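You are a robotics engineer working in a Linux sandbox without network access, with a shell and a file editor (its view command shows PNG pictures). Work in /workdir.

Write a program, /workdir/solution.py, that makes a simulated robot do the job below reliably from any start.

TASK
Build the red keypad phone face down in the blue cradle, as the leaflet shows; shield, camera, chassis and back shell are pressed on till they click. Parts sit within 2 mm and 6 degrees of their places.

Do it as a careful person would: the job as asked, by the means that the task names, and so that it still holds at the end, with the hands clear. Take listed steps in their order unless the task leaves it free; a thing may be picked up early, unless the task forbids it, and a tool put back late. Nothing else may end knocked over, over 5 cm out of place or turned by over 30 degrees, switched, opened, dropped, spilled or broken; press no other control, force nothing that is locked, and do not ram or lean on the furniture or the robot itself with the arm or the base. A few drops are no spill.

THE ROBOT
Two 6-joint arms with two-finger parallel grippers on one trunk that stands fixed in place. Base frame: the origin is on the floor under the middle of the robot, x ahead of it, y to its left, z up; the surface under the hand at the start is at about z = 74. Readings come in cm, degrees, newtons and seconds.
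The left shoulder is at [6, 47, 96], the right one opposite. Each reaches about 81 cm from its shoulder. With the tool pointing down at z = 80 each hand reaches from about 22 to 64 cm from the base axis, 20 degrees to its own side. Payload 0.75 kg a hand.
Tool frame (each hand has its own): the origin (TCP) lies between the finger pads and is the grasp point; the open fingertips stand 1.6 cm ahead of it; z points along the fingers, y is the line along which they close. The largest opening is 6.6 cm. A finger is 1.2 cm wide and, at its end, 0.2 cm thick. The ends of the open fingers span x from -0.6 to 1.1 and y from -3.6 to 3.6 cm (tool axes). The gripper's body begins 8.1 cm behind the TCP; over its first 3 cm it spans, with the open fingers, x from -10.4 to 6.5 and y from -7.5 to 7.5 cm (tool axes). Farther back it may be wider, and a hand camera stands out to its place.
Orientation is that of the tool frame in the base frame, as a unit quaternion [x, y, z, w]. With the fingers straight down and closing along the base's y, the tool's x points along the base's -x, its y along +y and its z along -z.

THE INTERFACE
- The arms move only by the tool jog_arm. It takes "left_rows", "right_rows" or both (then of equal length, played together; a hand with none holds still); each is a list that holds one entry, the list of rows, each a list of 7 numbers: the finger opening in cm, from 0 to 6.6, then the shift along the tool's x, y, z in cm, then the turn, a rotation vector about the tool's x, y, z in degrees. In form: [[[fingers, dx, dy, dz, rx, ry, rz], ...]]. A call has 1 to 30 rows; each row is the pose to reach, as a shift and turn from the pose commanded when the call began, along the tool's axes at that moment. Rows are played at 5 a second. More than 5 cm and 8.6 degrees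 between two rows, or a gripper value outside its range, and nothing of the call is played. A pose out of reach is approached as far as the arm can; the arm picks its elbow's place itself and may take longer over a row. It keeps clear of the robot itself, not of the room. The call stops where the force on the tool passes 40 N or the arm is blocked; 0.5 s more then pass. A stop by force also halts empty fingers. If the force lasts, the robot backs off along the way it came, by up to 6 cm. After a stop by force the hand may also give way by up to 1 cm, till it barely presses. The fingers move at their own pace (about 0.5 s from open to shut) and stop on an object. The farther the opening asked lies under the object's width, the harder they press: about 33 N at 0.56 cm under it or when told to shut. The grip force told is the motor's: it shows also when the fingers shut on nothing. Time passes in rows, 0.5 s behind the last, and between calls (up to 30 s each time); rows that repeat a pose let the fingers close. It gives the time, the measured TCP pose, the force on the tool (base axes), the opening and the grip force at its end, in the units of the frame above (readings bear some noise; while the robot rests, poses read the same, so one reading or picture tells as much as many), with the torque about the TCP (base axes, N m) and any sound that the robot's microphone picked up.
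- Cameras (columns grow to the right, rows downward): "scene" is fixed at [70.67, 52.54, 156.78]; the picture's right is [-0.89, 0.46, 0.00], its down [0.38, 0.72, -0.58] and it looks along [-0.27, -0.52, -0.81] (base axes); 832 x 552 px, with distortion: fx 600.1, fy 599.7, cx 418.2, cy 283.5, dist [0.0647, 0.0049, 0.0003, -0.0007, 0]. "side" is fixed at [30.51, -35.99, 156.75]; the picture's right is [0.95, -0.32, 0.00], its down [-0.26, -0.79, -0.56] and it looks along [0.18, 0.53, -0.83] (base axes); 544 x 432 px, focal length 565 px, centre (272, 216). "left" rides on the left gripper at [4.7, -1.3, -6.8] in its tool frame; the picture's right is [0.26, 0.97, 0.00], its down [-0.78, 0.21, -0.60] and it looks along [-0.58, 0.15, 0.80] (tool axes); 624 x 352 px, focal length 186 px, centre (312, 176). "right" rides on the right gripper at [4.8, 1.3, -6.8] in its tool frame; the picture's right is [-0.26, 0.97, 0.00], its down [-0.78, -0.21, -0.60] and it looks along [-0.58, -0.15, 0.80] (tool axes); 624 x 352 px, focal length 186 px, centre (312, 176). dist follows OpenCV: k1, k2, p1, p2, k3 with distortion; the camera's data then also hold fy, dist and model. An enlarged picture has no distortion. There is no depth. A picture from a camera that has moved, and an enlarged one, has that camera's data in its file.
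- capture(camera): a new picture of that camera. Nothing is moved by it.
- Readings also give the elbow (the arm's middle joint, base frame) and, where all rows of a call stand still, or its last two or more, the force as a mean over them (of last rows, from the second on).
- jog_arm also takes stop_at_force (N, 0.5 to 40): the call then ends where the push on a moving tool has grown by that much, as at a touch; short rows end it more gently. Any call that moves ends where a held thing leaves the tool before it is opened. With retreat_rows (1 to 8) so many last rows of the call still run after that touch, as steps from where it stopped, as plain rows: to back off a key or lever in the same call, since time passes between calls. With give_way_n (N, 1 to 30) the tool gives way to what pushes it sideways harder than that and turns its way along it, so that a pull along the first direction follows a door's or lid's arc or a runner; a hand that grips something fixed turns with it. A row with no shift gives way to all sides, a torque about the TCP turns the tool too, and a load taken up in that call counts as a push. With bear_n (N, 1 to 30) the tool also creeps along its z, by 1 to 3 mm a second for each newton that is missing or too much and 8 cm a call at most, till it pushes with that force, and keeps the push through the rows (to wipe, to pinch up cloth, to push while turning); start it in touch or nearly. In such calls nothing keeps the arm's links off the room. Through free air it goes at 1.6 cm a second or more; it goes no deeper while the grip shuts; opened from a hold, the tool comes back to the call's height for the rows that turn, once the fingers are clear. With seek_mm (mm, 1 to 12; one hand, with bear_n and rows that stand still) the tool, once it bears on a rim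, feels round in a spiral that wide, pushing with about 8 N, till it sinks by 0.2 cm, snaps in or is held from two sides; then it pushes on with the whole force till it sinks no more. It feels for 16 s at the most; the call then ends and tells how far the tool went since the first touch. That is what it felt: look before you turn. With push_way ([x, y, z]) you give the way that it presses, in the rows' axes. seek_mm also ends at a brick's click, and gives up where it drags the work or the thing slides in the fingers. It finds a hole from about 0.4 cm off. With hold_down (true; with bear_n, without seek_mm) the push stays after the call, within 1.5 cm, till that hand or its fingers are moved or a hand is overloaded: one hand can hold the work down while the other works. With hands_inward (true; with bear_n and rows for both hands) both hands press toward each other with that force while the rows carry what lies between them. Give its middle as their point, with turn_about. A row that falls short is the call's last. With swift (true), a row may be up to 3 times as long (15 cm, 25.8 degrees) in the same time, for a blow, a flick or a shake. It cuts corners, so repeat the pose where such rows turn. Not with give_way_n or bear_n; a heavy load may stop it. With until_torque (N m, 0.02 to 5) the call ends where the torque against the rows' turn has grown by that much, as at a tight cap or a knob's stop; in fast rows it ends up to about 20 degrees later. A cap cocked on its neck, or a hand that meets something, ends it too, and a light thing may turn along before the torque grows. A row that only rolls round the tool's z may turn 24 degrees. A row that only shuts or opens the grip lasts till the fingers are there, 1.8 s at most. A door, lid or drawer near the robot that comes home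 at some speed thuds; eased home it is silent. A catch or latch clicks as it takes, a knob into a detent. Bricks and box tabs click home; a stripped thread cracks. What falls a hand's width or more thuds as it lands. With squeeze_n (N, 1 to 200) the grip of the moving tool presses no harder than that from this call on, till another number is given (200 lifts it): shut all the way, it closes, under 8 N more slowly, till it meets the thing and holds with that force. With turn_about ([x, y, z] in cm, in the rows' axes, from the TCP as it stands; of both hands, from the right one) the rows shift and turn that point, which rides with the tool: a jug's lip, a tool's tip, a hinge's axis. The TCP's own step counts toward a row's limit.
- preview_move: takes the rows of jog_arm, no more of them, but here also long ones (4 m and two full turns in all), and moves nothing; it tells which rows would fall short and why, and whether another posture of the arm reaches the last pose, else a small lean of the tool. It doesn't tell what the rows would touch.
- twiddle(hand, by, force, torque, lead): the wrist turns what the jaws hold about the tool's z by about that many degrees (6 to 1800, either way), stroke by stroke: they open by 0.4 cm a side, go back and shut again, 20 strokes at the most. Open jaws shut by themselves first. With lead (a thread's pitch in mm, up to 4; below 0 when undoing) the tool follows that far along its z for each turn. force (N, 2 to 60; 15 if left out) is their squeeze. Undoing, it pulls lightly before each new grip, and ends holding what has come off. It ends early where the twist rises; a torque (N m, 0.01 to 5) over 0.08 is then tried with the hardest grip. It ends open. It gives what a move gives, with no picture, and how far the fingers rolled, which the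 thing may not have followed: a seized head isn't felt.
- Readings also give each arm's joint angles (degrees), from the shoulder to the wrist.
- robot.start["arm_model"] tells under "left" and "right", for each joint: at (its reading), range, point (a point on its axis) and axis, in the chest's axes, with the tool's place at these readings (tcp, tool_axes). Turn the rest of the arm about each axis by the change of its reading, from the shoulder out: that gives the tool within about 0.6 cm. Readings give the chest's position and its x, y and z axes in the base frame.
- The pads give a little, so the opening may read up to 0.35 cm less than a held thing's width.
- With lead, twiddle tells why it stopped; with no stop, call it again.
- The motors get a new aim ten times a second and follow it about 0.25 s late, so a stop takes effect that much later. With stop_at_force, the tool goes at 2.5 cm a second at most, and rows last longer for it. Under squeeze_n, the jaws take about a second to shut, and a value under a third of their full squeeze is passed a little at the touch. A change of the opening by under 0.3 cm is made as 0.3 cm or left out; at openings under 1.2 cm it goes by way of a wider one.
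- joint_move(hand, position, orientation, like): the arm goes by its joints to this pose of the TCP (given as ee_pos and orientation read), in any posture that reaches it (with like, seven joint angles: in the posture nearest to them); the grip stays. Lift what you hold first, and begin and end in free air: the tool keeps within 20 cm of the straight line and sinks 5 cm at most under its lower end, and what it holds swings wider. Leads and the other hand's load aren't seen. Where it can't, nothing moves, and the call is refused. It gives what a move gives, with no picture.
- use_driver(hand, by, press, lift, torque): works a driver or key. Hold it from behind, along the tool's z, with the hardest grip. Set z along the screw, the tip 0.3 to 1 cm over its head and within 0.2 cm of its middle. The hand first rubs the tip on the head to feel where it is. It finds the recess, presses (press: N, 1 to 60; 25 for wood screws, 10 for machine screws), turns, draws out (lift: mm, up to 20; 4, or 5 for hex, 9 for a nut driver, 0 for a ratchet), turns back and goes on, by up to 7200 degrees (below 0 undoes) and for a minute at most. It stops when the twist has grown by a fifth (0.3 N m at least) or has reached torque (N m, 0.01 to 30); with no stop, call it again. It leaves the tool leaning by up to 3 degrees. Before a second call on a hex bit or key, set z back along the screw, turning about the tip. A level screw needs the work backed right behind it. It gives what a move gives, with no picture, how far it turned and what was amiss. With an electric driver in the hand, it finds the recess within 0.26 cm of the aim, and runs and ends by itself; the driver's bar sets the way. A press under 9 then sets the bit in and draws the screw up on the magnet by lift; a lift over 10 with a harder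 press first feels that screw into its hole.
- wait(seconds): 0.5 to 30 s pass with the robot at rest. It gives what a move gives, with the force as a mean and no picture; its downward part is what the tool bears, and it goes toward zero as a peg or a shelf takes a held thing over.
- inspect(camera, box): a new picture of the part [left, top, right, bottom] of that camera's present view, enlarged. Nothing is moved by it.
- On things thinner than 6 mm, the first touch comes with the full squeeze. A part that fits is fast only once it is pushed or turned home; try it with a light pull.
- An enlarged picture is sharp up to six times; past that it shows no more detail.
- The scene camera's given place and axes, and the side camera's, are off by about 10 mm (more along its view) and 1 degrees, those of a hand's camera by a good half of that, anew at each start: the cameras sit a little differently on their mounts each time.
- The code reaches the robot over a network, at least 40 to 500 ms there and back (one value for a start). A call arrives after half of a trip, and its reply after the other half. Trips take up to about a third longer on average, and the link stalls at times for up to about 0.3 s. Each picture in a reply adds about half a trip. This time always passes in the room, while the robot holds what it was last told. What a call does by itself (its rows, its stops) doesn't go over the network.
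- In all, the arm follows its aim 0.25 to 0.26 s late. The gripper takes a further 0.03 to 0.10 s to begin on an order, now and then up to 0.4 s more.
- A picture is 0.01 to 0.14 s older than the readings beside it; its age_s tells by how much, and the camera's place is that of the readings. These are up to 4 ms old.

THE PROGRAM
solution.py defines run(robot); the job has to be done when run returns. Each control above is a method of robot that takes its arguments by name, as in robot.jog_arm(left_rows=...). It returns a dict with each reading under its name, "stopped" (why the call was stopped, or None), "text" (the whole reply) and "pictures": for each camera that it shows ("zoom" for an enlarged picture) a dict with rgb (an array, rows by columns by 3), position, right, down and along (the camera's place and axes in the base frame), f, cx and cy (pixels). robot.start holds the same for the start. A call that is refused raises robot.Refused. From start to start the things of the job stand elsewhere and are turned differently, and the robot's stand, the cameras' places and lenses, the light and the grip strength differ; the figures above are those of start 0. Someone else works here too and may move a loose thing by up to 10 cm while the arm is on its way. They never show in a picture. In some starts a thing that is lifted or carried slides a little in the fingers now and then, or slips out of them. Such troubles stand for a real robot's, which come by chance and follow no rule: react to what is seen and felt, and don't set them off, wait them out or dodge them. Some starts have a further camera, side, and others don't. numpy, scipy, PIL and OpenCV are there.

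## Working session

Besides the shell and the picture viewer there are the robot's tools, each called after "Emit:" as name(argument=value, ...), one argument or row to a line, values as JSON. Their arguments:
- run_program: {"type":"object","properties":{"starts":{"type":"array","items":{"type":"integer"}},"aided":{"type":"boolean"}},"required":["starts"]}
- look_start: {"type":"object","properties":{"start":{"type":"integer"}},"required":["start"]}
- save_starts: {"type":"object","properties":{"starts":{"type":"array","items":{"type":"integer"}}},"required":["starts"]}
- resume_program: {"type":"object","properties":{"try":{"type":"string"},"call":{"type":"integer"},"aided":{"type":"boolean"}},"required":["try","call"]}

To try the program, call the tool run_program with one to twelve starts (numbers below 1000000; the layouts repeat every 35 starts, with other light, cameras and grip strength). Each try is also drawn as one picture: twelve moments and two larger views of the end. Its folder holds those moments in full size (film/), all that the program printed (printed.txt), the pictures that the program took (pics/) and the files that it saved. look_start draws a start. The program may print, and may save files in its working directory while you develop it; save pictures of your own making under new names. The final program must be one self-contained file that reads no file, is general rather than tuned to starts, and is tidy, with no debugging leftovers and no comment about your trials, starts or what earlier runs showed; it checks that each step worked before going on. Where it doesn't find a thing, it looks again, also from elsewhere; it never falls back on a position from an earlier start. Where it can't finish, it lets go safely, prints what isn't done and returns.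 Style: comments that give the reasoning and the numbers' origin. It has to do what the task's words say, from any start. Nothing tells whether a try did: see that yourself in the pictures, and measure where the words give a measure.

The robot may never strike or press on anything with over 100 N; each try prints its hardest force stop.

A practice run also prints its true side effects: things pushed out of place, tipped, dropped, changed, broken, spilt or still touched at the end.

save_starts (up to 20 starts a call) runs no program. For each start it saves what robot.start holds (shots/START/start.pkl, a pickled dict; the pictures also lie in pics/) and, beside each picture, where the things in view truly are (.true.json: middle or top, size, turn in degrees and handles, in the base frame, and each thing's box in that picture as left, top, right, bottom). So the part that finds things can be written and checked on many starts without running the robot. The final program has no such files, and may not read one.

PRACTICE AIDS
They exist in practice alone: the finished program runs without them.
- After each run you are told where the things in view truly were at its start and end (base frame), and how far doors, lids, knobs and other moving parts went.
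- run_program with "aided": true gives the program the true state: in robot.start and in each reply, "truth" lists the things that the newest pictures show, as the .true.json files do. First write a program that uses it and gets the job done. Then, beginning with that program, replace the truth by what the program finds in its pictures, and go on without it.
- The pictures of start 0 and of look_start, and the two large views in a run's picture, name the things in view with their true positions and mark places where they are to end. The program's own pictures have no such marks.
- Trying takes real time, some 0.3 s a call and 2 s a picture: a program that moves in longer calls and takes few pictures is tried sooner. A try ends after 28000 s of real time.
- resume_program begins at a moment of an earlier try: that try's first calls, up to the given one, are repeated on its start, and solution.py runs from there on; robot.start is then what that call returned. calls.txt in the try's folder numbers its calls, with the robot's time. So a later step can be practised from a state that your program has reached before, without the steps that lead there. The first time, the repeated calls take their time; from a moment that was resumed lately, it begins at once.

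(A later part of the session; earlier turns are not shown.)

```bash
cd /workdir; cat src/f_scene.py
```

```text
from e_space import *

# ---------------------------------------------------------------- the scene


def misfit(seen, expected, slack):
    """How badly seen tones fit the expected ones, up to 4 (a different thing). Shade can darken anything."""
    off = seen - expected
    bright = off[..., 0] / np.where(off[..., 0] < 0, slack[..., 0] + 0.15, 0.7 * slack[..., 0])
    # Glare and the camera's tone curve change the strength of a tint more than its hue.
    power = expected[..., 1] ** 2 + expected[..., 2] ** 2
    paler = (off[..., 1] * expected[..., 1] + off[..., 2] * expected[..., 2]) ** 2 / (power + 1.2)
    return np.minimum(0.5 * bright ** 2 + 0.5 * (off[..., 1] ** 2 + off[..., 2] ** 2 - paler) / slack[..., 1] ** 2, 4)


def weigh(offsets, matches, expected, deviation):
    """Blend the candidates of each edge near its expected offset: the offset, and how sure it is."""
    weights = matches * np.exp(-0.5 * ((offsets - expected[:, None]) / np.reshape(deviation, (-1, 1))) ** 2)
    total = weights.sum(1)
    return (weights * offsets).sum(1) / np.maximum(total, 1e-9), total / (total + 0.15)


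def track(views, T, doubt, reaches):
    """Fit a pose that carries the camera to the edges of things that stay put, seeking them within fewer pixels each
    round. views(T) lists the Edges to be expected. Gives the share of them found, the pose and its covariance."""
    start, prior = T, np.linalg.inv(doubt)
    for reach in reaches:
        batches = [(-edges.leverage(T[:3, 3]), *edges.search(reach), edges.weight) for edges in views(T)]
        slopes, offsets, matches, trust = map(np.concatenate, zip(*batches))
        # Where several edges compete, a point would only hold the fit back.
        clear = trust * (matches[:, 0] / (matches.sum(1) + 1e-9)) ** 2
        step = np.zeros(6)
        for width in np.geomspace(0.7 * reach, max(0.9, reach / 5), 8):
            targets, sure = weigh(offsets, matches, slopes @ step, width)
            weighted = slopes.T * (sure * clear / (3 * width ** 2))
            covariance = np.linalg.inv(prior + weighted @ slopes)
            step = covariance @ (weighted @ targets - prior @ difference(T, start))
        T = nudged(T, step)
    return np.sum(sure * trust) / (trust.sum() + 20), T, covariance


def on_bench(points):
    return (points[..., 0] > -24) & (points[..., 0] < 15.5) & (np.abs(points[..., 1]) < 31.5)


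def in_cradle(point):
    return bool(abs(point[0]) < 7.5 and abs(point[1]) < 3.5)


class Backdrop:
    """What a picture should show of the known things, set against what it does show."""

    STEP = 4

    def __init__(self, picture, camera, things, cast):
        self.picture, self.camera = picture, camera
        shape = picture.size[::-1] // self.STEP
        rays = picture.rays(lattice(*map(np.arange, shape))[:, ::-1] * self.STEP + (self.STEP - 1) / 2)
        hits = Hits(things, camera, rays)
        downward = np.maximum(-rays @ camera[2, :3], 1e-3)
        depth = np.minimum(hits.depth, camera[2, 3] / downward)
        self.points, self.expected = carry(camera, rays * depth[:, None]), hits.tones
        # The fingers are bulkier than their model toward their roots.
        fingers = (hits.paint == PAINT_NAMES.index("finger")).reshape(shape).astype(np.uint8)
        roots = cv2.dilate(fingers * (depth.reshape(shape) < 5), np.ones((11, 11), np.uint8))
        self.open = (fingers | roots).ravel() == 0
        self.usable = self.open & on_bench(self.points)
        coarse = tones(cv2.resize(picture.soft, shape[::-1], interpolation=cv2.INTER_AREA)).reshape(-1, 3)
        # Exposure and colour cast are the common offset of all tones. An enlargement shows too little to tell it.
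        self.cast = np.median((coarse - hits.tones)[self.usable], 0) if picture.whole and self.usable.any() else cast
        self.seen = tones(picture.soft) - np.float32(self.cast)
        expected, slack, self.depth, self.valid, self.on_part = (
            np.repeat(np.repeat(layer.reshape(*shape, *layer.shape[1:]), self.STEP, 0), self.STEP, 1).astype(np.float32)
            for layer in (hits.tones, PAINT_SLACK[hits.paint], np.where(self.open, depth, 0), self.usable, hits.thing > 0))
        # The model's edges may lie a few pixels off, so the best of the nearby tones counts.
        moves = [(0, 0), (0, 3), (0, -3), (3, 0), (-3, 0)]
        self.strange = np.min([misfit(self.seen, np.roll(expected, m, (0, 1)), np.roll(slack, m, (0, 1))) for m in moves], 0)
        # Parts bear print and small fittings that their models leave out, so a mismatch on them says less.
        self.layers = np.dstack([self.seen, self.strange * (1 - 0.45 * self.on_part)])

    def _lookup(self, image, pixels):
        pixels = pixels.astype(np.float32)
        return cv2.remap(image, pixels[..., 0], pixels[..., 1], cv2.INTER_LINEAR)

    def spots(self, part):
        """Places where something of the part's colours and size lies that the model doesn't explain, best first."""
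        shares = np.bincount(part.paints, part.areas * (1 + 2 * (part.normals[:, 2] > 0.9)))
        paints = np.flatnonzero(shares > 0.05 * shares.sum())
        fits = np.min([misfit(self.seen, PAINT_TONES[k], PAINT_SLACK[k]) for k in paints], 0)
        gain = np.maximum(self.strange - fits, 0) * self.valid * (1 - 0.7 * self.on_part)
        across = np.sqrt(part.size[0] * part.size[1]) * self.picture.f / np.percentile(self.depth[self.valid > 0], 30)
        response = cv2.GaussianBlur(gain, (0, 0), 0.35 * across) - cv2.GaussianBlur(gain, (0, 0), 0.9 * across)
        peaks = (response == cv2.dilate(response, np.ones((int(across) + 1,) * 2, np.uint8))) & (response > 0.1) & (self.valid > 0)
        rows, columns = np.nonzero(peaks)
        points = carry(self.camera, self.picture.rays(np.c_[columns, rows]) * self.depth[rows, columns, None])
        return points[np.argsort(-response[rows, columns] / (1 + length(points - part.centre()) / 25))]

    def support(self, part, poses):
        """For poses of a part: how much better the picture is explained with it there, per area of the part."""
        views = inverse(self.camera) @ poses
        points = carry(views, part.points)
        normals = part.normals @ np.swapaxes(views[..., :3, :3], -1, -2)
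        pixels = self.picture.pixels(points)
        found = self._lookup(self.layers, pixels)
        shown = self._lookup(self.depth, pixels) > points[..., 2] - 0.4
        expected = shaded(np.broadcast_to(part.paints, shown.shape), poses[..., 2, :3] @ part.normals.T)
        gain = found[..., 3] - misfit(found[..., :3], expected, PAINT_SLACK[part.paints])
        # The share of the picture that each point stands for, scaled to the distance of the first pose.
        areas = part.areas * np.maximum(-np.sum(normals * points, -1), 0) * points[0, :, 2].mean() ** 2 / np.maximum(points[..., 2], 5) ** 3
        return np.sum(gain * areas * shown, -1) / part.area

    def resting(self, part, spot, relief):
        """The likeliest ways for the part to lie near a spot, as (support, pose, whether it lies flat on a face)."""
        def judge(poses, flat):
            poses, margin, ledge = relief.rest(part, poses, 0.03 if flat else 0.1)
            # A part stays only where its middle is over the points that it touches, and leans only on a ledge.
            unlikely = 2 * np.clip(-0.1 - margin, 0, 0.5) + 0.7 * ((ledge < 0.1) & (not flat))
            return self.support(part, np.vstack([anchor[None], poses]))[1:] - unlikely, poses

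        reach, centred = 0.12 * part.size[0] + 0.08, shift(*-part.middle)
        middle = spot + unit(self.camera[:3, 3] - spot) * part.size[2]
        anchor, count = pose(place=middle) @ centred, 400
        leaning = spin(0, DICE.uniform(10, 70, 2 * count) * min(1, 3 / part.size[0])) @ spin(2, DICE.uniform(0, 360, 2 * count))
        kinds = [(np.eye(4), True, 0), (spin(0, 180), True, 0.25 if part.small else 0.6), (leaning, False, 0.15)]
        if part.small:
            kinds.append((spin(0, 90) @ spin(2, 90 * DICE.integers(4, size=count)), True, 0.15))
        found = []
        for attitude, flat, oddness in kinds:
            draws = max(count, np.size(attitude) // 16)
            seeds = pose(place=middle + DICE.normal(0, reach, (draws, 3))) @ spin(2, DICE.uniform(0, 360, draws)) @ attitude @ centred
            if not flat and not part.small:
                # A large part leans only a little, and so looks much like one of the flat poses found so far.
                steps = DICE.normal(0, 1, (2, count, 6)) * [0.4, 0.4, 0, 10, 10, 6]
                seeds = np.vstack([nudged(entry[1], some, carry(entry[1], part.middle)) for entry, some in zip(found, steps)])
            values, seeds = judge(seeds, flat)
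            for _ in range(2):
                seed = seeds[values.argmax()]
                doubt = spread(reach / 2, reach / 2, 0, [0 if flat else min(10, 25 / part.size[0])] * 2, 10)
                about = carry(seed, part.middle)
                step, value = climb(lambda steps: judge(nudged(seed, steps, about), flat)[0], np.zeros(6), doubt, 6, 120)
                found.append((value - oddness, judge(nudged(seed, step[None], about), flat)[1][0], flat))
                values[length(difference(seeds, seed)[:, 3:]) < 60] = -9
        return sorted(found, key=lambda entry: -entry[0])


class Scene:
    """Where the parts are, kept up to date from the hand cameras."""

    # Between two looks a part near the hand may have been nudged; this also lets the nearest view outweigh older ones.
    DRIFT = spread(0.03, 0.03, 0.005, 0.1, 0.1, 0.4)
    LYING = spread(0.1, 0.1, 0.015, 0.3, 0.3, 3)
    LOOSE = spread(0.1, 0.1, 0.1, 5, 5, 5)

    def __init__(self):
        self.bench, self.parts = kit()
        self.shares, self.evidence, self.agreement = {}, {}, 0

    def things(self, *but):
        return [self.bench] + [part for part in self.parts if part.known and part.grip is None and part not in but]

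    def snapshot(self):
        return self.shares, self.evidence, [(part.pose, part.grip, part.spread) for part in self.parts]

    def restore(self, snapshot):
        self.shares, self.evidence, states = snapshot
        for part, state in zip(self.parts, states):
            part.pose, part.grip, part.spread = state

    def backdrop(self, arm, picture, tool, *but):
        riders = [thing for thing in arm.riders(tool) if thing not in but]
        backdrop = Backdrop(picture, tool @ arm.mount, self.things(*but) + riders, arm.cast)
        arm.cast = backdrop.cast
        return backdrop

    def align(self, arm, picture, doubt, tries):
        """The tool's rough pose and its covariance, from the best of fits that start within the doubt about it."""
        things, reach = self.things(), np.sqrt(np.diag(doubt)[:3].max()) * picture.f / 8

        def views(tool):
            return [Edges(picture, tool @ arm.mount, things + arm.riders(tool), range(len(things)))]

        starts = DICE.multivariate_normal(np.zeros(6), 0.6 * doubt, tries) * (np.arange(tries) > 0)[:, None]
        reaches = [pixels for pixels in (30, 22, 15, 10, 6, 3) if pixels < 4 * reach + 7]
        _, tool, covariance = max((track(views, start, doubt, reaches) for start in nudged(arm.tool, starts)), key=lambda fit: fit[0])
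        return tool, 4 * covariance

    def fit(self, arm, pictures, tool, doubt):
        """Fit the tool's pose and the parts' poses to the edges in pictures from one place; the first is a whole view.
        Notes for each thing in view what share of its edges was found, and returns the tool's pose."""
        things = self.things() + arm.riders(tool)
        used = [k for k, thing in enumerate(things) if thing not in arm.fingers]
        free = [thing for thing in things if isinstance(thing, Part)]
        column = {thing: slice(7 * k + 6, 7 * k + 12) for k, thing in enumerate(free)}
        covariance = np.zeros((7 * len(free) + 6,) * 2)
        covariance[:6, :6] = doubt
        for part in free:
            near = length(part.centre() - tool[:3, 3]) < 6 + part.size[0] / 2
            covariance[column[part], column[part]] = part.spread + self.DRIFT * (1 if near else 0.05)
            # Blur and shade change a part's seeming size by some 0.2 mm, which must not be taken for distance.
            covariance[column[part].stop, column[part].stop] = (0.025 / part.size[:2].mean()) ** 2
        prior, gone = np.linalg.inv(covariance), np.zeros(len(covariance))
        # The arm creeps a little between the pictures.
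        creeps = [inverse(arm.tool) @ arm.tool_at(picture.joints) for picture in pictures]
        for count in (1, len(pictures), len(pictures)):
            batches = []
            for picture, creep in zip(pictures[:count], creeps):
                arm.riders(tool @ creep)
                edges = Edges(picture, tool @ creep @ arm.mount, things, used)
                slopes = np.zeros((len(edges.thing), len(prior)))
                slopes[:, :6] = -edges.leverage(tool[:3, 3])
                for part in free:
                    own = edges.thing == things.index(part)
                    slopes[own, column[part]] = edges.leverage(part.pose[:3, 3])[own]
                    slopes[own, column[part].stop] = np.sum(edges.gain[own] * (edges.world[own] - part.centre()), 1)
                    slopes[own, :6] *= part is not arm.held
                deviation = np.clip(np.sqrt(np.sum(slopes @ covariance * slopes, 1)), 1.2, 9)
                offsets, matches = edges.search(int(2.5 * deviation.max(initial=1)))
                batches.append((slopes, offsets, matches, deviation, edges.weight, edges.thing))
            slopes, offsets, matches, deviation, trust, owner = map(np.concatenate, zip(*batches))
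            step = np.zeros(len(prior))
            for narrowing in np.linspace(1, 0, 6):
                width = deviation ** narrowing
                targets, sure = weigh(offsets, matches, slopes @ step, width)
                # Neighbouring points share their errors, so each counts as a third.
                weighted = slopes.T * (sure * trust / (3 * width ** 2))
                covariance = np.linalg.inv(prior + weighted @ slopes)
                step = covariance @ (weighted @ targets - prior @ gone)
            gone += step
            gone[12::7] = 0
            arm.riders(tool)
            for part in free:
                part.pose = nudged(part.pose, step[column[part]])
            if arm.held:
                arm.held.grip = inverse(tool) @ arm.held.pose
            tool = nudged(tool, step[:6])
            posterior, covariance = covariance, 4 * covariance
        arm.riders(tool)
        for part in free:
            part.spread = posterior[column[part], column[part]]
        totals, hits = (np.bincount(owner, weights, len(things)) for weights in (trust, trust * sure))
        self.shares = {thing: hit / total for thing, hit, total in zip(things, hits, totals) if total > 8}
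        self.evidence = dict(zip(things, hits - 0.7 * (totals - hits)))
        still = [thing is not arm.held for thing in things]
        self.agreement = hits @ still / (totals @ still + 10)
        return tool

    def look(self, arm, point=None, across=None):
        """Take the whole view and, if wanted, an enlargement at a point of the scene; update the arm and the parts."""
        pictures = [arm.picture()]
        if point is not None:
            pictures.append(arm.picture(carry(inverse(arm.tool), point), across))
        before, doubt = self.snapshot(), arm.tool_spread()
        # A right fit finds 0.5 to 0.9 of the expected edges. One at the low end stands only after a wider search.
        for wider, tries, enough in ((0, 1 + int(5 * np.sqrt(doubt[0, 0])), 0.55), (1, 20, 0.45)):
            tool = self.fit(arm, pictures, *self.align(arm, pictures[0], doubt + wider * spread(np.ones(3), np.full(3, 2)), tries))
            if self.agreement > enough:
                arm.learn(tool)
                return pictures
            self.restore(before)
        return None

    def refind(self, arm, part, pictures):
        """Search close by for a part that has settled, or slid in the fingers, farther than its edges can be followed.
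        The result stands only if clearly more of the part's edges are found with it."""
        tool, before, share, evidence = arm.tool, self.snapshot(), self.shares.get(part, 0), self.evidence[part]
        backdrop, about = self.backdrop(arm, pictures[-1], tool, part), part.centre()
        doubt = np.r_[np.full(3, 0.2), np.full(3, min(12, 25 / part.size[0]))]
        if part is arm.held:
            about, doubt = carry(tool, TIP), np.array([0.25, 0.02, 0.25, 1, 12, 1])
        axes = np.kron(np.eye(2), tool[:3, :3] if part is arm.held else np.eye(3))

        def merit(steps):
            poses = np.vstack([part.pose[None], nudged(part.pose, steps @ axes.T, about)])
            return backdrop.support(part, poses)[1:] - 0.03 * length(steps / doubt) ** 2

        part.pose = nudged(part.pose, axes @ climb(merit, np.zeros(6), spread(doubt), 9)[0], about)
        if part is arm.held:
            part.grip = inverse(tool) @ part.pose
        part.spread = self.LOOSE / 2
        self.fit(arm, pictures, tool, arm.tool_spread())
        if self.shares.get(part, 0) < share + 0.08 or self.evidence[part] < evidence:
            self.restore(before)

    def settle(self, arm, part, pictures, level, floating=False):
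        """Try whether a part lies as level and as high as another pose. The dark gaps and shadows round a small part
        can make it seem larger, and so nearer and askew; the plain reading stands unless the pictures speak against it."""
        before, share = self.snapshot(), self.shares.get(part, 0)
        eye, seen = carry(inverse(level) @ arm.tool, arm.mount[:3, 3]), inverse(level) @ part.pose
        top = carry(seen, part.high * UP)
        top = eye + (top - eye) * (part.high[2] - eye[2]) / (top[2] - eye[2])
        part.pose, part.spread = level @ shift(top[0], top[1], 0) @ spin(2, heading(seen)), self.LYING
        self.fit(arm, pictures, arm.tool, arm.tool_spread())
        if self.shares.get(part, 0) < (0.5 if floating else max(share - 0.08, 0.45)):
            self.restore(before)

    def orient(self, arm, part, pictures, like):
        """Once a part's outline is placed, its small marks tell its ends and its faces apart. If they don't, or if
        it has been fitted, it is taken to be turned as in another pose, or else upright."""
        turns = spin(2, np.arange(0, 360, 90 if np.ptp(part.size[:2]) < 0.25 * part.size[0] else 180))
        turns = np.vstack([turns, spin(0, 180) @ turns]) if part.small else turns
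        ways = part.pose @ pose(place=part.middle) @ turns @ pose(place=-part.middle)
        merits = self.backdrop(arm, pictures[-1], arm.tool, part).support(part, ways)
        alike = np.sum(ways[:, :3, :3] * like[:3, :3], (1, 2))
        best = np.argmax(merits + (0.3 if part.fitted else 0.025) * alike + 0.03 * ways[:, 2, 2])
        part.pose = part.twin(ways[best], like)
        if best:
            part.spread = part.spread + self.LYING
            self.fit(arm, pictures, arm.tool, arm.tool_spread())

    def review(self, arm, part, pictures, like=None):
        """Weigh the readings of a lying part that its edges alone leave open."""
        self.orient(arm, part, pictures, part.pose if like is None else like)
        if length(part.pose[:3, 3] - part.goal()[:3, 3]) < 0.6 and tilt(part.pose) < 30:
            self.settle(arm, part, pictures, part.goal())
        elif part.small and tilt(part.pose) < 20:
            level = pose(place=part.pose[:3, 3]) @ spin(2, heading(part.pose))
            (rests, level), (_, margin), _ = Relief(self.things(part), -0.05).rest(part, np.array([part.pose, level]), 0.03)
            if margin > 0 and (tilt(part.pose) > 1 or abs((part.pose - level)[2, 3]) > 0.03):
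                self.settle(arm, part, pictures, level, (part.pose - rests)[2, 3] > 0.1)

    def guesses(self, backdrop, part, spot, relief):
        """The poses worth a close check for a part near a spot, as (pose, whether it lies flat), best first."""
        found = backdrop.resting(part, spot, relief)[:1]
        if found[0][0] > 0.3 and not part.small:
            # The spot may have been anywhere on a large part.
            found += backdrop.resting(part, carry(found[0][1], part.middle), relief)[:1]
        if in_cradle(spot):
            # The relief knows no holes and no sloping rims, and the crowded phone lends a part much less support.
            own = np.array([part.pose, part.twin(part.goal(), part.pose)])
            found += zip(backdrop.support(part, own), own, (False, True))
        found = [entry for entry in found if entry[0] > (0.12 if in_cradle(entry[1][:3, 3]) else 0.8)]
        return [entry[1:] for entry in sorted(found, key=lambda entry: -entry[0])[:1 + 2 * in_cradle(spot)]]

    def find(self, arm, part, whole):
        """Search a whole view for a part that is not where it was thought to be, and check each candidate closely."""
        before, part.known, tool = part.pose, False, arm.tool_at(whole.joints)
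        relief, spots = Relief(self.things(), -0.05), list(self.backdrop(arm, whole, tool).spots(part)[:3])
        if in_cradle(part.centre()) and whole.inside(whole.pixels(carry(inverse(tool @ arm.mount), part.centre())), 40):
            spots.insert(0, part.centre())
        for spot in spots:
            pictures = [whole, arm.picture(carry(inverse(arm.tool), spot), 2 + 1.3 * part.size[0])]
            for guess, flat in self.guesses(self.backdrop(arm, pictures[1], arm.tool), part, spot, relief):
                state = self.snapshot()
                part.pose, part.known = guess, True
                for _ in range(2):
                    part.spread = self.LYING if flat else self.LOOSE
                    self.fit(arm, pictures, arm.tool, arm.tool_spread())
                if self.shares.get(part, 0) < 0.6 and not flat:
                    self.refind(arm, part, pictures)
                self.review(arm, part, pictures, before)
                if self.shares.get(part, 0) > 0.5:
                    return True
                self.restore(state)
                part.known = False
        return False


def calibrate_mount(arm):
    """Find how the camera sits on the gripper, from pictures of the fingers at three openings."""
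    shots = []
    for opening in (1.5, 4.0, OPEN):
        arm.grip(opening, 1)
        shots += [(arm.gap, picture) for picture in (arm.picture(), arm.picture(TIP, 2 + opening / 2))]
    stated, doubt = arm.read_mount, spread(np.full(3, 0.7), np.full(3, 0.5))

    def views(some):
        def edges(mount):
            for arm.gap, picture in some:
                yield Edges(picture, mount, arm.riders(np.eye(4)), [0, 1], 4)
        return edges

    # The camera is off most along its view, so the fit starts from several places on that line.
    rough = max((track(views(shots[::2]), stated @ shift(0, 0, along), doubt, (24, 10, 4)) for along in (0, -0.8, 0.8, -1.8, 1.8)),
                key=lambda fit: fit[0])[1]
    share, arm.mount, _ = track(views(shots), rough, doubt, (8, 3))
    return share
```

```bash
cd /workdir; cat src/g_plan.py; python3 src/brief.py '036*'; grep -a -l "heard: pop" runs/0*/log.txt; grep -a -h -o "heard: [a-z, ]*" runs/03[0-9]*/log.txt | sort | uniq -c
```

```text
from f_scene import *

# ---------------------------------------------------------------- planning
# Each choice gets a cost: about 1 for a mild drawback, infinite where it can't be done.

DOWN = spin(1, 180)  # the tool pointing down and closing along y
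SPARE = 0.36  # the least opening beyond a part's width: the gripper makes no change under 0.3 cm
TIP_CORNERS = np.array([[-0.19, 0, 1.6], [0.82, 0, 1.6]])
TURN = 40  # the cost of each quarter turn that a part lacks to be upright, as each takes one more handling


def above(T, height):
    return shift(0, 0, height) @ T


def leaning(way, pitch):
    """The tool with its closing line level, turned to a heading and with its tips swung that way."""
    return spin(2, way) @ spin(1, -np.asarray(pitch)) @ DOWN


def grip_width(part, grasps):
    return np.ptp(grasps[..., :3, 1] @ (part.hull if part.small else part.body.corners).T, axis=-1)


def is_square(part, grasps):
    """Whether the fingers close on two opposite sides of the part."""
    line = np.abs(grasps[..., :3, 1])
    return (line[..., 2] < 0.12) & ((line[..., :2].min(-1) < 0.12) | (part.period == 0))


def grasps_for(part, at, rough=False):
    """Tool poses in the part's frame that pinch it as it lies at a pose, and how poor each hold is. A proper hold is
    square to two of its sides. A rough one closes in any level direction, to get the part out of a corner."""
    pad = lattice(np.arange(-0.4, 1, 0.06), [0], np.arange(0.03, 0.6, 0.06))
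    pad = pad[(pad[:, 0] > -0.19 - 0.36 * pad[:, 2]) & (pad[:, 0] < 0.82 + 0.2 * pad[:, 2])] * [1, 1, -1] + [0, 0, 1.6]
    ways = spin(2, np.arange(0, 360, 90 if part.period and not rough else 20))
    grasps, costs = [np.zeros((0, 4, 4))], [np.zeros(0)]
    for way in pose(at[:3, :3].T) @ ways if rough else ways:
        corners, up = carry(inverse(way), part.hull if rough else part.body.corners), (at @ way)[2, :3]
        if np.ptp(corners[:, 1]) > OPEN - 0.8 or abs(up[1]) > 0.65:
            continue
        # The flat stretch of the side that a finger meets, and its outline as seen along the closing line, with up up.
        side = corners if rough else corners[corners[:, 1] > corners[:, 1].max() - 0.05]
        level = spin(1, np.degrees(np.arctan2(up[0], up[2])))
        outline = carry(inverse(level), side)
        low, high = outline.min(0), outline.max(0)
        half = max((high[0] - low[0]) / 2 - 0.3, 0.15)
        deepest = high[2] - carry(inverse(level), corners)[:, 2].min()
        bites = [bite for bite in (0.17, 0.22, 0.28, 0.35, 0.45, 0.6, 0.8, 1.1) if bite < deepest + 0.05]
        pitch, bite, along = lattice(np.arange(-44, 53, 4), bites, np.linspace(-half, half, 2 * int(half / 0.9) + 3)).T
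        tools = leaning(0, pitch)
        tools[:, 2, 3] = high[2] - bite - carry(tools, TIP_CORNERS)[..., 2].min(1)
        pads = carry(tools, pad)
        low_enough = pads[..., 2] < high[2]
        tools[:, 0, 3] = (low[0] + high[0]) / 2 + along - np.sum(pads[..., 0] * low_enough, 1) / low_enough.sum(1)
        middle = (corners.min(0) + corners.max(0)) / 2
        tools = shift(0, middle[1], 0) @ level @ tools
        pads = carry(tools, pad)[..., ::2]
        touch = np.all((pads > side.min(0)[::2]) & (pads < side.max(0)[::2]), -1)
        area = touch.sum(1) * 0.06 ** 2
        lever = np.sum((pads[..., 0] - middle[0]) * touch, 1) / np.maximum(touch.sum(1), 1)
        aside = touch @ (pad[:, 0] - TIP[0]) / np.maximum(touch.sum(1), 1)
        cost = 1.5 * np.log(0.2 / np.clip(area, 1e-3, 0.2)) + (lever / min(4, part.size[0] / 1.5)) ** 2
        cost += np.minimum((aside / 0.17) ** 2, 3 + np.abs(aside) / 0.17) + (up[1] / 0.3) ** 2
        grasps.append((way @ tools)[area > 0.03])
        costs.append(cost[area > 0.03])
    return np.concatenate(grasps), np.concatenate(costs)


def some_of(costs, count):
    """Indices of a varied choice among the possible ones, cheap ones more often."""
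    order = np.argsort(costs + 1.5 * DICE.gumbel(size=len(costs)))[:count]
    return order[np.isfinite(costs[order])]


class Planner:
    """Weighs the ways to handle one part among the things that lie around it."""

    def __init__(self, scene, part):
        self.scene, self.part = scene, part
        things = scene.things(part)
        self.tight, self.roomy, self.wide = (Relief(things, margin) for margin in (0.05, 0.25, 1.2))
        self.bare, self.graze, self.sequels = Relief([scene.bench]), -0.03, {}

    def posture(self, arm, tools, least=1.2):
        """Cost of the arm's posture and of the camera's slant; the gripper's body must be clear."""
        room = np.minimum(arm.room(tools), arm.room(above(tools, 3)))
        slant = angle(tools[..., :3, :3] @ (TIP - arm.mount[:3, 3]), -UP)
        costs = np.where((room > least) & (tilt(tools) > 126), (np.maximum(10 - room, 0) / 6) ** 2
                         + (slant / 50) ** 2 + ((180 - tilt(tools)) / 60) ** 2, np.inf)
        able = np.isfinite(costs)
        if able.any():
            clear = -self.wide.depth(tools[able], BODY_POINTS)
            costs[able] += np.where(clear > 0.3, (np.maximum(1.8 - clear, 0) / 1.2) ** 2, np.inf)
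        return costs

    def overlap(self, relief, tools, widths, spare=SPARE):
        """How much too low the fingers are for closing or opening at these poses."""
        depths, widths = np.zeros(len(tools)), np.round(widths, 1)
        for width in np.unique(widths):
            depths[widths == width] = relief.depth(tools[widths == width], finger_points(width, width + spare))
        return depths

    def handling(self, arm, places, grasps, fall, least=1.2):
        """Cost of picking the part up at poses or, where it may be let fall by so many cm, of putting it down there."""
        tools = places @ grasps
        costs = self.posture(arm, tools, least)
        able = np.isfinite(costs)
        tools, widths = tools[able], np.broadcast_to(grip_width(self.part, grasps), able.shape)[able]
        low = self.overlap(self.tight, tools, widths)
        if fall:
            costs[able] += np.where(low < fall, (np.maximum(low + 0.03, 0) / (0.36 * fall)) ** 2, np.inf)
        else:
            cramped = self.overlap(self.roomy, tools, widths) > 0
            costs[able] += np.where(low < self.graze, cramped + (np.clip(low + 0.1, 0, 0.3) / 0.08) ** 2, np.inf)
        return costs

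    def seating(self, arm, grasps, least=1.2):
        """For each grasp: the cost of setting the part in its place, and the best way to offer it.
        The fingers may stop on a pocket's wall, as long as the part has reached the wall's sloping rim by then;
        to press the part home, they should stay well above the wall."""
        offers, costs = self.part.offers()
        goal = above(self.part.goal(), -0.11 * self.part.pressed_in_hand)
        costs = costs[:, None] + self.handling(arm, goal @ offers[:, None], grasps, 0.25, least)
        return np.where(is_square(self.part, grasps), costs.min(0), np.inf), offers[costs.argmin(0)]

    def spots(self, count):
        """Free places on the mats and the empty stands where the part would lie flat and firmly."""
        part, tries = self.part, 1500
        places = shift(DICE.uniform(-9, 11, tries), DICE.uniform(7, 26, tries) * DICE.choice(SIDES, tries), 0)
        places = places @ spin(2, DICE.uniform(-180, 180, tries))
        places, margin, _ = map(np.concatenate, zip(*(self.bare.rest(part, some, 0.03) for some in np.split(places, 10))))
        places = places[(margin > 0.2 * part.size[:2].min()) & (np.abs(places[:, 2, 3] - (MAT + STAND) / 2) < 0.36)]
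        if part.small:
            # A small part may topple as it is let go, so the ground must be level all round.
            around = self.bare.at(carry(places, np.c_[circle(0, 0, 1.2 + part.size[0]), np.zeros(20)]))
            places = places[np.ptp(around, axis=1) < 0.01]
        return places[(self.wide if part.small else self.roomy).depth(places, part.hull * 1.05) < 0.03][:count]

    def turnings(self, grasps):
        """For each of some leans of the hand and each grasp: how the part would be held over level ground,
        the quarter turns that it would still lack to be upright once let go, and the cost."""
        part, pitches = self.part, np.arange(-44, 53, 2)[:, None]
        attitudes = leaning(0, pitches) @ pose(np.swapaxes(grasps[:, :3, :3], 1, 2))
        up, slope = attitudes[..., 2, :3], tilt(attitudes)
        # It stays on its side while its middle is over that side; 7 degrees are kept in hand for the jolt.
        across = np.ptp(unit(up * [1, 1, 0] + [1e-6, 0, 0]) @ part.hull.T, axis=-1)
        reach = np.degrees(np.arctan(np.ptp(part.solids[0].corners[:, 2]) / across))
        lacking = sum(0.5 + 0.5 * np.tanh((slope + 7 - limit) / 6) for limit in (90 - reach, 90 + reach))
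        askew = np.abs(slope - 90 * np.round(lacking))
        tips = np.einsum("pgi,gki->pgk", up, carry(grasps, TIP_CORNERS)).min(-1)
        fall = np.maximum((up @ part.hull.T).min(-1) - tips, 0)
        costs = TURN * lacking + (askew * max(1.5, part.size[0]) / 30) ** 2 + (fall / 0.3) ** 2 + ((pitches - 4) / 37) ** 6
        return attitudes, np.round(lacking), costs

    def grounded(self, attitudes):
        """The part in these attitudes, with its middle over the origin and its lowest point on the ground."""
        middles, lowest = carry(attitudes, self.part.middle), carry(attitudes, self.part.hull)[..., 2].min(-1)
        return shift(-middles[..., 0], -middles[..., 1], -lowest) @ attitudes

    def onward(self, arms, places):
        """The least cost of the next handling, if the part rests at these poses with one and the same face up."""
        face = tuple(np.round(places[0, 2, :3], 1) + 0)
        if face not in self.sequels:
            grasps, holds = grasps_for(self.part, places[0])
            if face[2] < 0.9 and len(grasps):
                holds = holds + self.turnings(grasps)[2].min(0)
            self.sequels[face] = []
            for arm in arms:
                few = some_of(holds, 6000 // len(self.part.offers()[0]))
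                costs = holds[few] + (self.seating(arm, grasps[few])[0] if face[2] > 0.9 else 0)
                chosen = some_of(costs, 60)
                self.sequels[face].append((arm, grasps[few][chosen], costs[chosen]))
        costs = [np.min(costs + self.handling(arm, places[:, None], grasps, 0), 1, initial=np.inf)
                 for arm, grasps, costs in self.sequels[face]]
        return np.minimum(np.min(costs, 0), TURN * (1.75 - face[2]))

    def detour(self, arms, choices):
        """The best way to lay the part down for a fresh hold, for a part that is askew or out of one arm's reach.
        choices holds (arm, grasps, costs); the answer is (cost, arm, grasp, place)."""
        options = [(arm, grasps, costs, *self.turnings(grasps)) for arm, grasps, costs in choices]
        best = (np.inf, None, None, None)
        for attempt in range(6):
            spots = self.spots(80)
            for arm, grasps, costs, attitudes, lacking, turning in options * (len(spots) > 0):
                # Later rounds also try cheaper turns, which may be the only ones that the arm can make.
                lean, hold = np.unravel_index(some_of((costs + turning).ravel() / 3 ** (attempt // 2), 70), turning.shape)
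                held = attitudes[lean, hold]
                places = spots[:, None] @ self.grounded(spin(2, -heading(held)) @ held)
                totals = costs[hold] + turning[lean, hold] + self.handling(arm, places, grasps[hold], 0.7)
                chosen, totals = totals.argmin(1), totals.min(1)
                places, turns = places[np.arange(len(spots)), chosen], lacking[lean, hold][chosen, None]
                # The face that will come to lie on top, and the pose once the part has tipped there.
                faces = np.where(turns == 1, unit(places[:, 2, :3] * [1, 1, 0]), (1 - turns) * UP)
                normals = np.einsum("nij,nj->ni", places[:, :3, :3], faces)
                tipped = pose(turn(unit(np.cross(normals, UP)) * angle(normals, UP)[:, None]) @ places[:, :3, :3])
                rests = pose(place=spots[:, :3, 3]) @ self.grounded(tipped)
                hopeful = totals < min(best[0], totals.min() + 12)
                for face in np.unique(np.round(faces[hopeful], 1), axis=0):
                    alike = np.flatnonzero(hopeful & (length(faces - face) < 0.1))
                    sums = totals[alike] + self.onward(arms, rests[alike])
                    if sums.min() < best[0]:
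                        k = alike[sums.argmin()]
                        best = (sums.min(), arm, grasps[hold[chosen[k]]], places[k])
            if attempt and best[0] < min((costs + turning).min() for _, _, costs, _, _, turning in options) + 20:
                break
        return best

    def first_hold(self, arms, tried, bearable):
        """The arm and the grasp with which to pick the part up. tried holds the tool poses of earlier attempts;
        a direct way to the part's place is taken if its cost is bearable. For a part that lies hemmed in,
        rough holds are weighed as well, and at last those where a finger grazes something."""
        part, offers, easiest = self.part, [], np.inf
        for rough, self.graze in ((False, -0.03), (True, -0.03), (False, 0.3), (True, 0.3)):
            grasps, holds = grasps_for(part, part.pose, rough)
            for tool in tried:
                off = difference(part.pose @ grasps, tool)
                holds = holds + 4 * np.exp(-length(off[:, :3]) - length(off[:, 3:]) / 20)
            choices = []
            for arm in arms:
                costs = holds + 10 * rough + self.handling(arm, part.pose, grasps, 0)
                able = some_of(costs, 3000)
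                if len(able):
                    choices.append((arm, grasps[able], costs[able]))
                    easiest = min(easiest, costs.min())
                if len(able) and not rough:
                    few = some_of(costs, 6000 // len(part.offers()[0]))
                    totals = costs[few] + self.seating(arm, grasps[few])[0]
                    offers.append((totals.min(), arm, grasps[few][totals.argmin()]))
            if choices and not any(offer[0] < bearable for offer in offers):
                offers.append(self.detour(arms, choices)[:3])
            offers = [offer for offer in offers if np.isfinite(offer[0])]
            if offers and easiest < 14:
                break
        if not offers:
            raise Trouble(f"no hand can take hold of the {part.name} where it lies")
        return min(offers, key=lambda offer: offer[0])[1:]

    def push(self, arms, point):
        """The arm and the tool pose for pressing on a point with the lowest edge of the shut fingertips."""
        way, pitch = lattice(np.arange(0, 360, 10), np.arange(-40, 41, 4)).T
        edges = TIP_CORNERS.mean(0) + np.clip(pitch / 8, -1, 1)[:, None] * np.diff(TIP_CORNERS, axis=0) / 2
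        tools = pose(place=point) @ leaning(way, pitch) @ pose(place=-edges)
        cramped = self.roomy.depth(tools, finger_points(0)) > -0.1
        costs = np.array([self.posture(arm, tools) + (pitch / 20) ** 2 + 5 * cramped for arm in arms])
        which, best = np.unravel_index(costs.argmin(), costs.shape)
        if not np.isfinite(costs[which, best]):
            raise Trouble(f"no hand can press on the {self.part.name}")
        return arms[which], tools[best], edges[best]

    def viewpoint(self, arm, point, distance, whim):
        """A tool pose from which a point shows clear of the fingers, nearly from above; and its cost."""
        aim = carry(arm.mount, distance * unit([0, -0.35, 1]))
        tools = pose(place=point) @ leaning(*lattice(np.arange(0, 360, 15), np.arange(-40, 41, 10)).T) @ pose(place=-aim)
        slant = angle(tools[:, :3, :3] @ (aim - arm.mount[:3, 3]), -UP)
        clear = self.wide.depth(tools, np.vstack([BODY_POINTS, finger_points(OPEN)[::5]])) < -3
        costs = ((slant - 18) / 15) ** 2 + length(arm.joints_for(tools) - arm.joints) / 100 + whim * DICE.random(len(tools))
        costs = np.where(clear & (arm.room(tools) > 5), costs, np.inf)
        return costs.min(), tools[costs.argmin()]
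036_start38 1374 displ@125:PldhPrS^ keypa@298:PldhPlS^^ earpi@453:PldhPrLCdhPrS micro@569:PrCxhPrdhPrdhPrS board@709:PrS^ camer@822:PrS^^!c louds@1037:PlLCdhPlS batte@1166:PrS^^
036_start40 1451 housi@83:PlS^^^^^^ displ@203:PlS^ keypa@292:PlS^^ micro@431:PrdhPlS board@529:Prd[slip]hPlxhPlxhPlxhPlxhPlxhPlxhPlxhPlS shiel@769:PlOCxhPldhPlS!c camer@871:PrdhPlCxhPlS!c buzze@989:PlSC[unconfirmed] buzze@1040:h lamp@1153:PlS^^ batte@1217:PrdhPlxPlxPlS shell@1357:PrdhPlS!c
036_start50 989 displ@117:PlS[slip]h earpi@221:Pl[slip]PlSLC~dhPlS micro@334:PrdhPlS camer@547:PrdhPlSc batte@834:PrdhPlS
036_start54 1064 micro@255:PrdhPlS^ board@360:PrdhPlS shiel@437:PldhPlS!c camer@535:PrdhPlS!c louds@748:PlLCdhPlS batte@877:PrdhPlS shell@965:PrdhPlS!c
036_start55 1812 displ@135:PlxPlxPldhPldhPld[slip]hPl[slip]hPld[slip]hPrxPrS keypa@478:Pl[slip]hPlS earpi@544:PldhPrS micro@637:PrdhPrShPrS board@778:PrS^[slip]hPrS^^^^^^PrS^^^^^^hPrxPrS shiel@1142:PrS^!c camer@1222:PrCxhPrS^h!c chass@1369:PlxPlS!c batte@1542:PrS^^[unconfirmed] louds@1670:h shell@1673:PrS!!PrS!c
036_start57 1267 keypa@191:PldhPlS board@387:PrxPrS^ camer@523:PrdhPrdhPlSc buzze@650:PrS^ louds@770:PlLCdLCLChPlLCdLCLChPlS^ batte@936:PrS^^[reach][FORCE][reach]dhPlS^[unconfirmed] louds@1199:h
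036_start59 1108 keypa@198:PlS[slip]hPlS^^ board@510:PrxPrS shiel@578:PlxPlS!c camer@643:PrdhPlSc batte@941:PrdhPlS
036_start62 1047 housi@81:PlS^ micro@280:PrdhPlS camer@491:PrS[reach][FORCE][reach]S~S^^C~dhPlS~SLC~d~Sc buzze@661:PlSLC[unconfirmed] board@705:hPlS buzze@755:h batte@908:PrS^
036_start63 1083 displ@126:PlS^ keypa@250:PlS^PlS micro@454:PrdhPlS board@554:PrS^ camer@677:PrdhPlSc lamp@895:PlLCxhPlS
036_start64 1107 displ@127:PlSh micro@273:PrdhPlS board@367:PrSPlxPlxPlS^ camer@547:PrdhPlSc chass@686:PlxPlxPlS!c batte@874:PrdhPlxPlS shell@989:PrxPrxPrxPrS!c
036_start65 1171 displ@128:PldhPrS earpi@397:PldhPrS micro@482:PrSh[unconfirmed] micro@536:hPrS shiel@624:PrxPrdhPrS!c camer@745:PrSc louds@917:PlLCdhPlS lamp@998:PlS^
036_start69 1058 earpi@250:PlShPlx micro@293:PrS^ board@355:PrS^ shiel@413:PrOCxhPrS^^!c camer@508:PrdhPlS!c buzze@611:PrS[unconfirmed] board@657:h louds@720:PlxPlS lamp@782:PlS^^^
runs/036_start57/log.txt
runs/036_start59/log.txt
      2 heard: pop
     81 heard: snap
      1 heard: snap, snap
```

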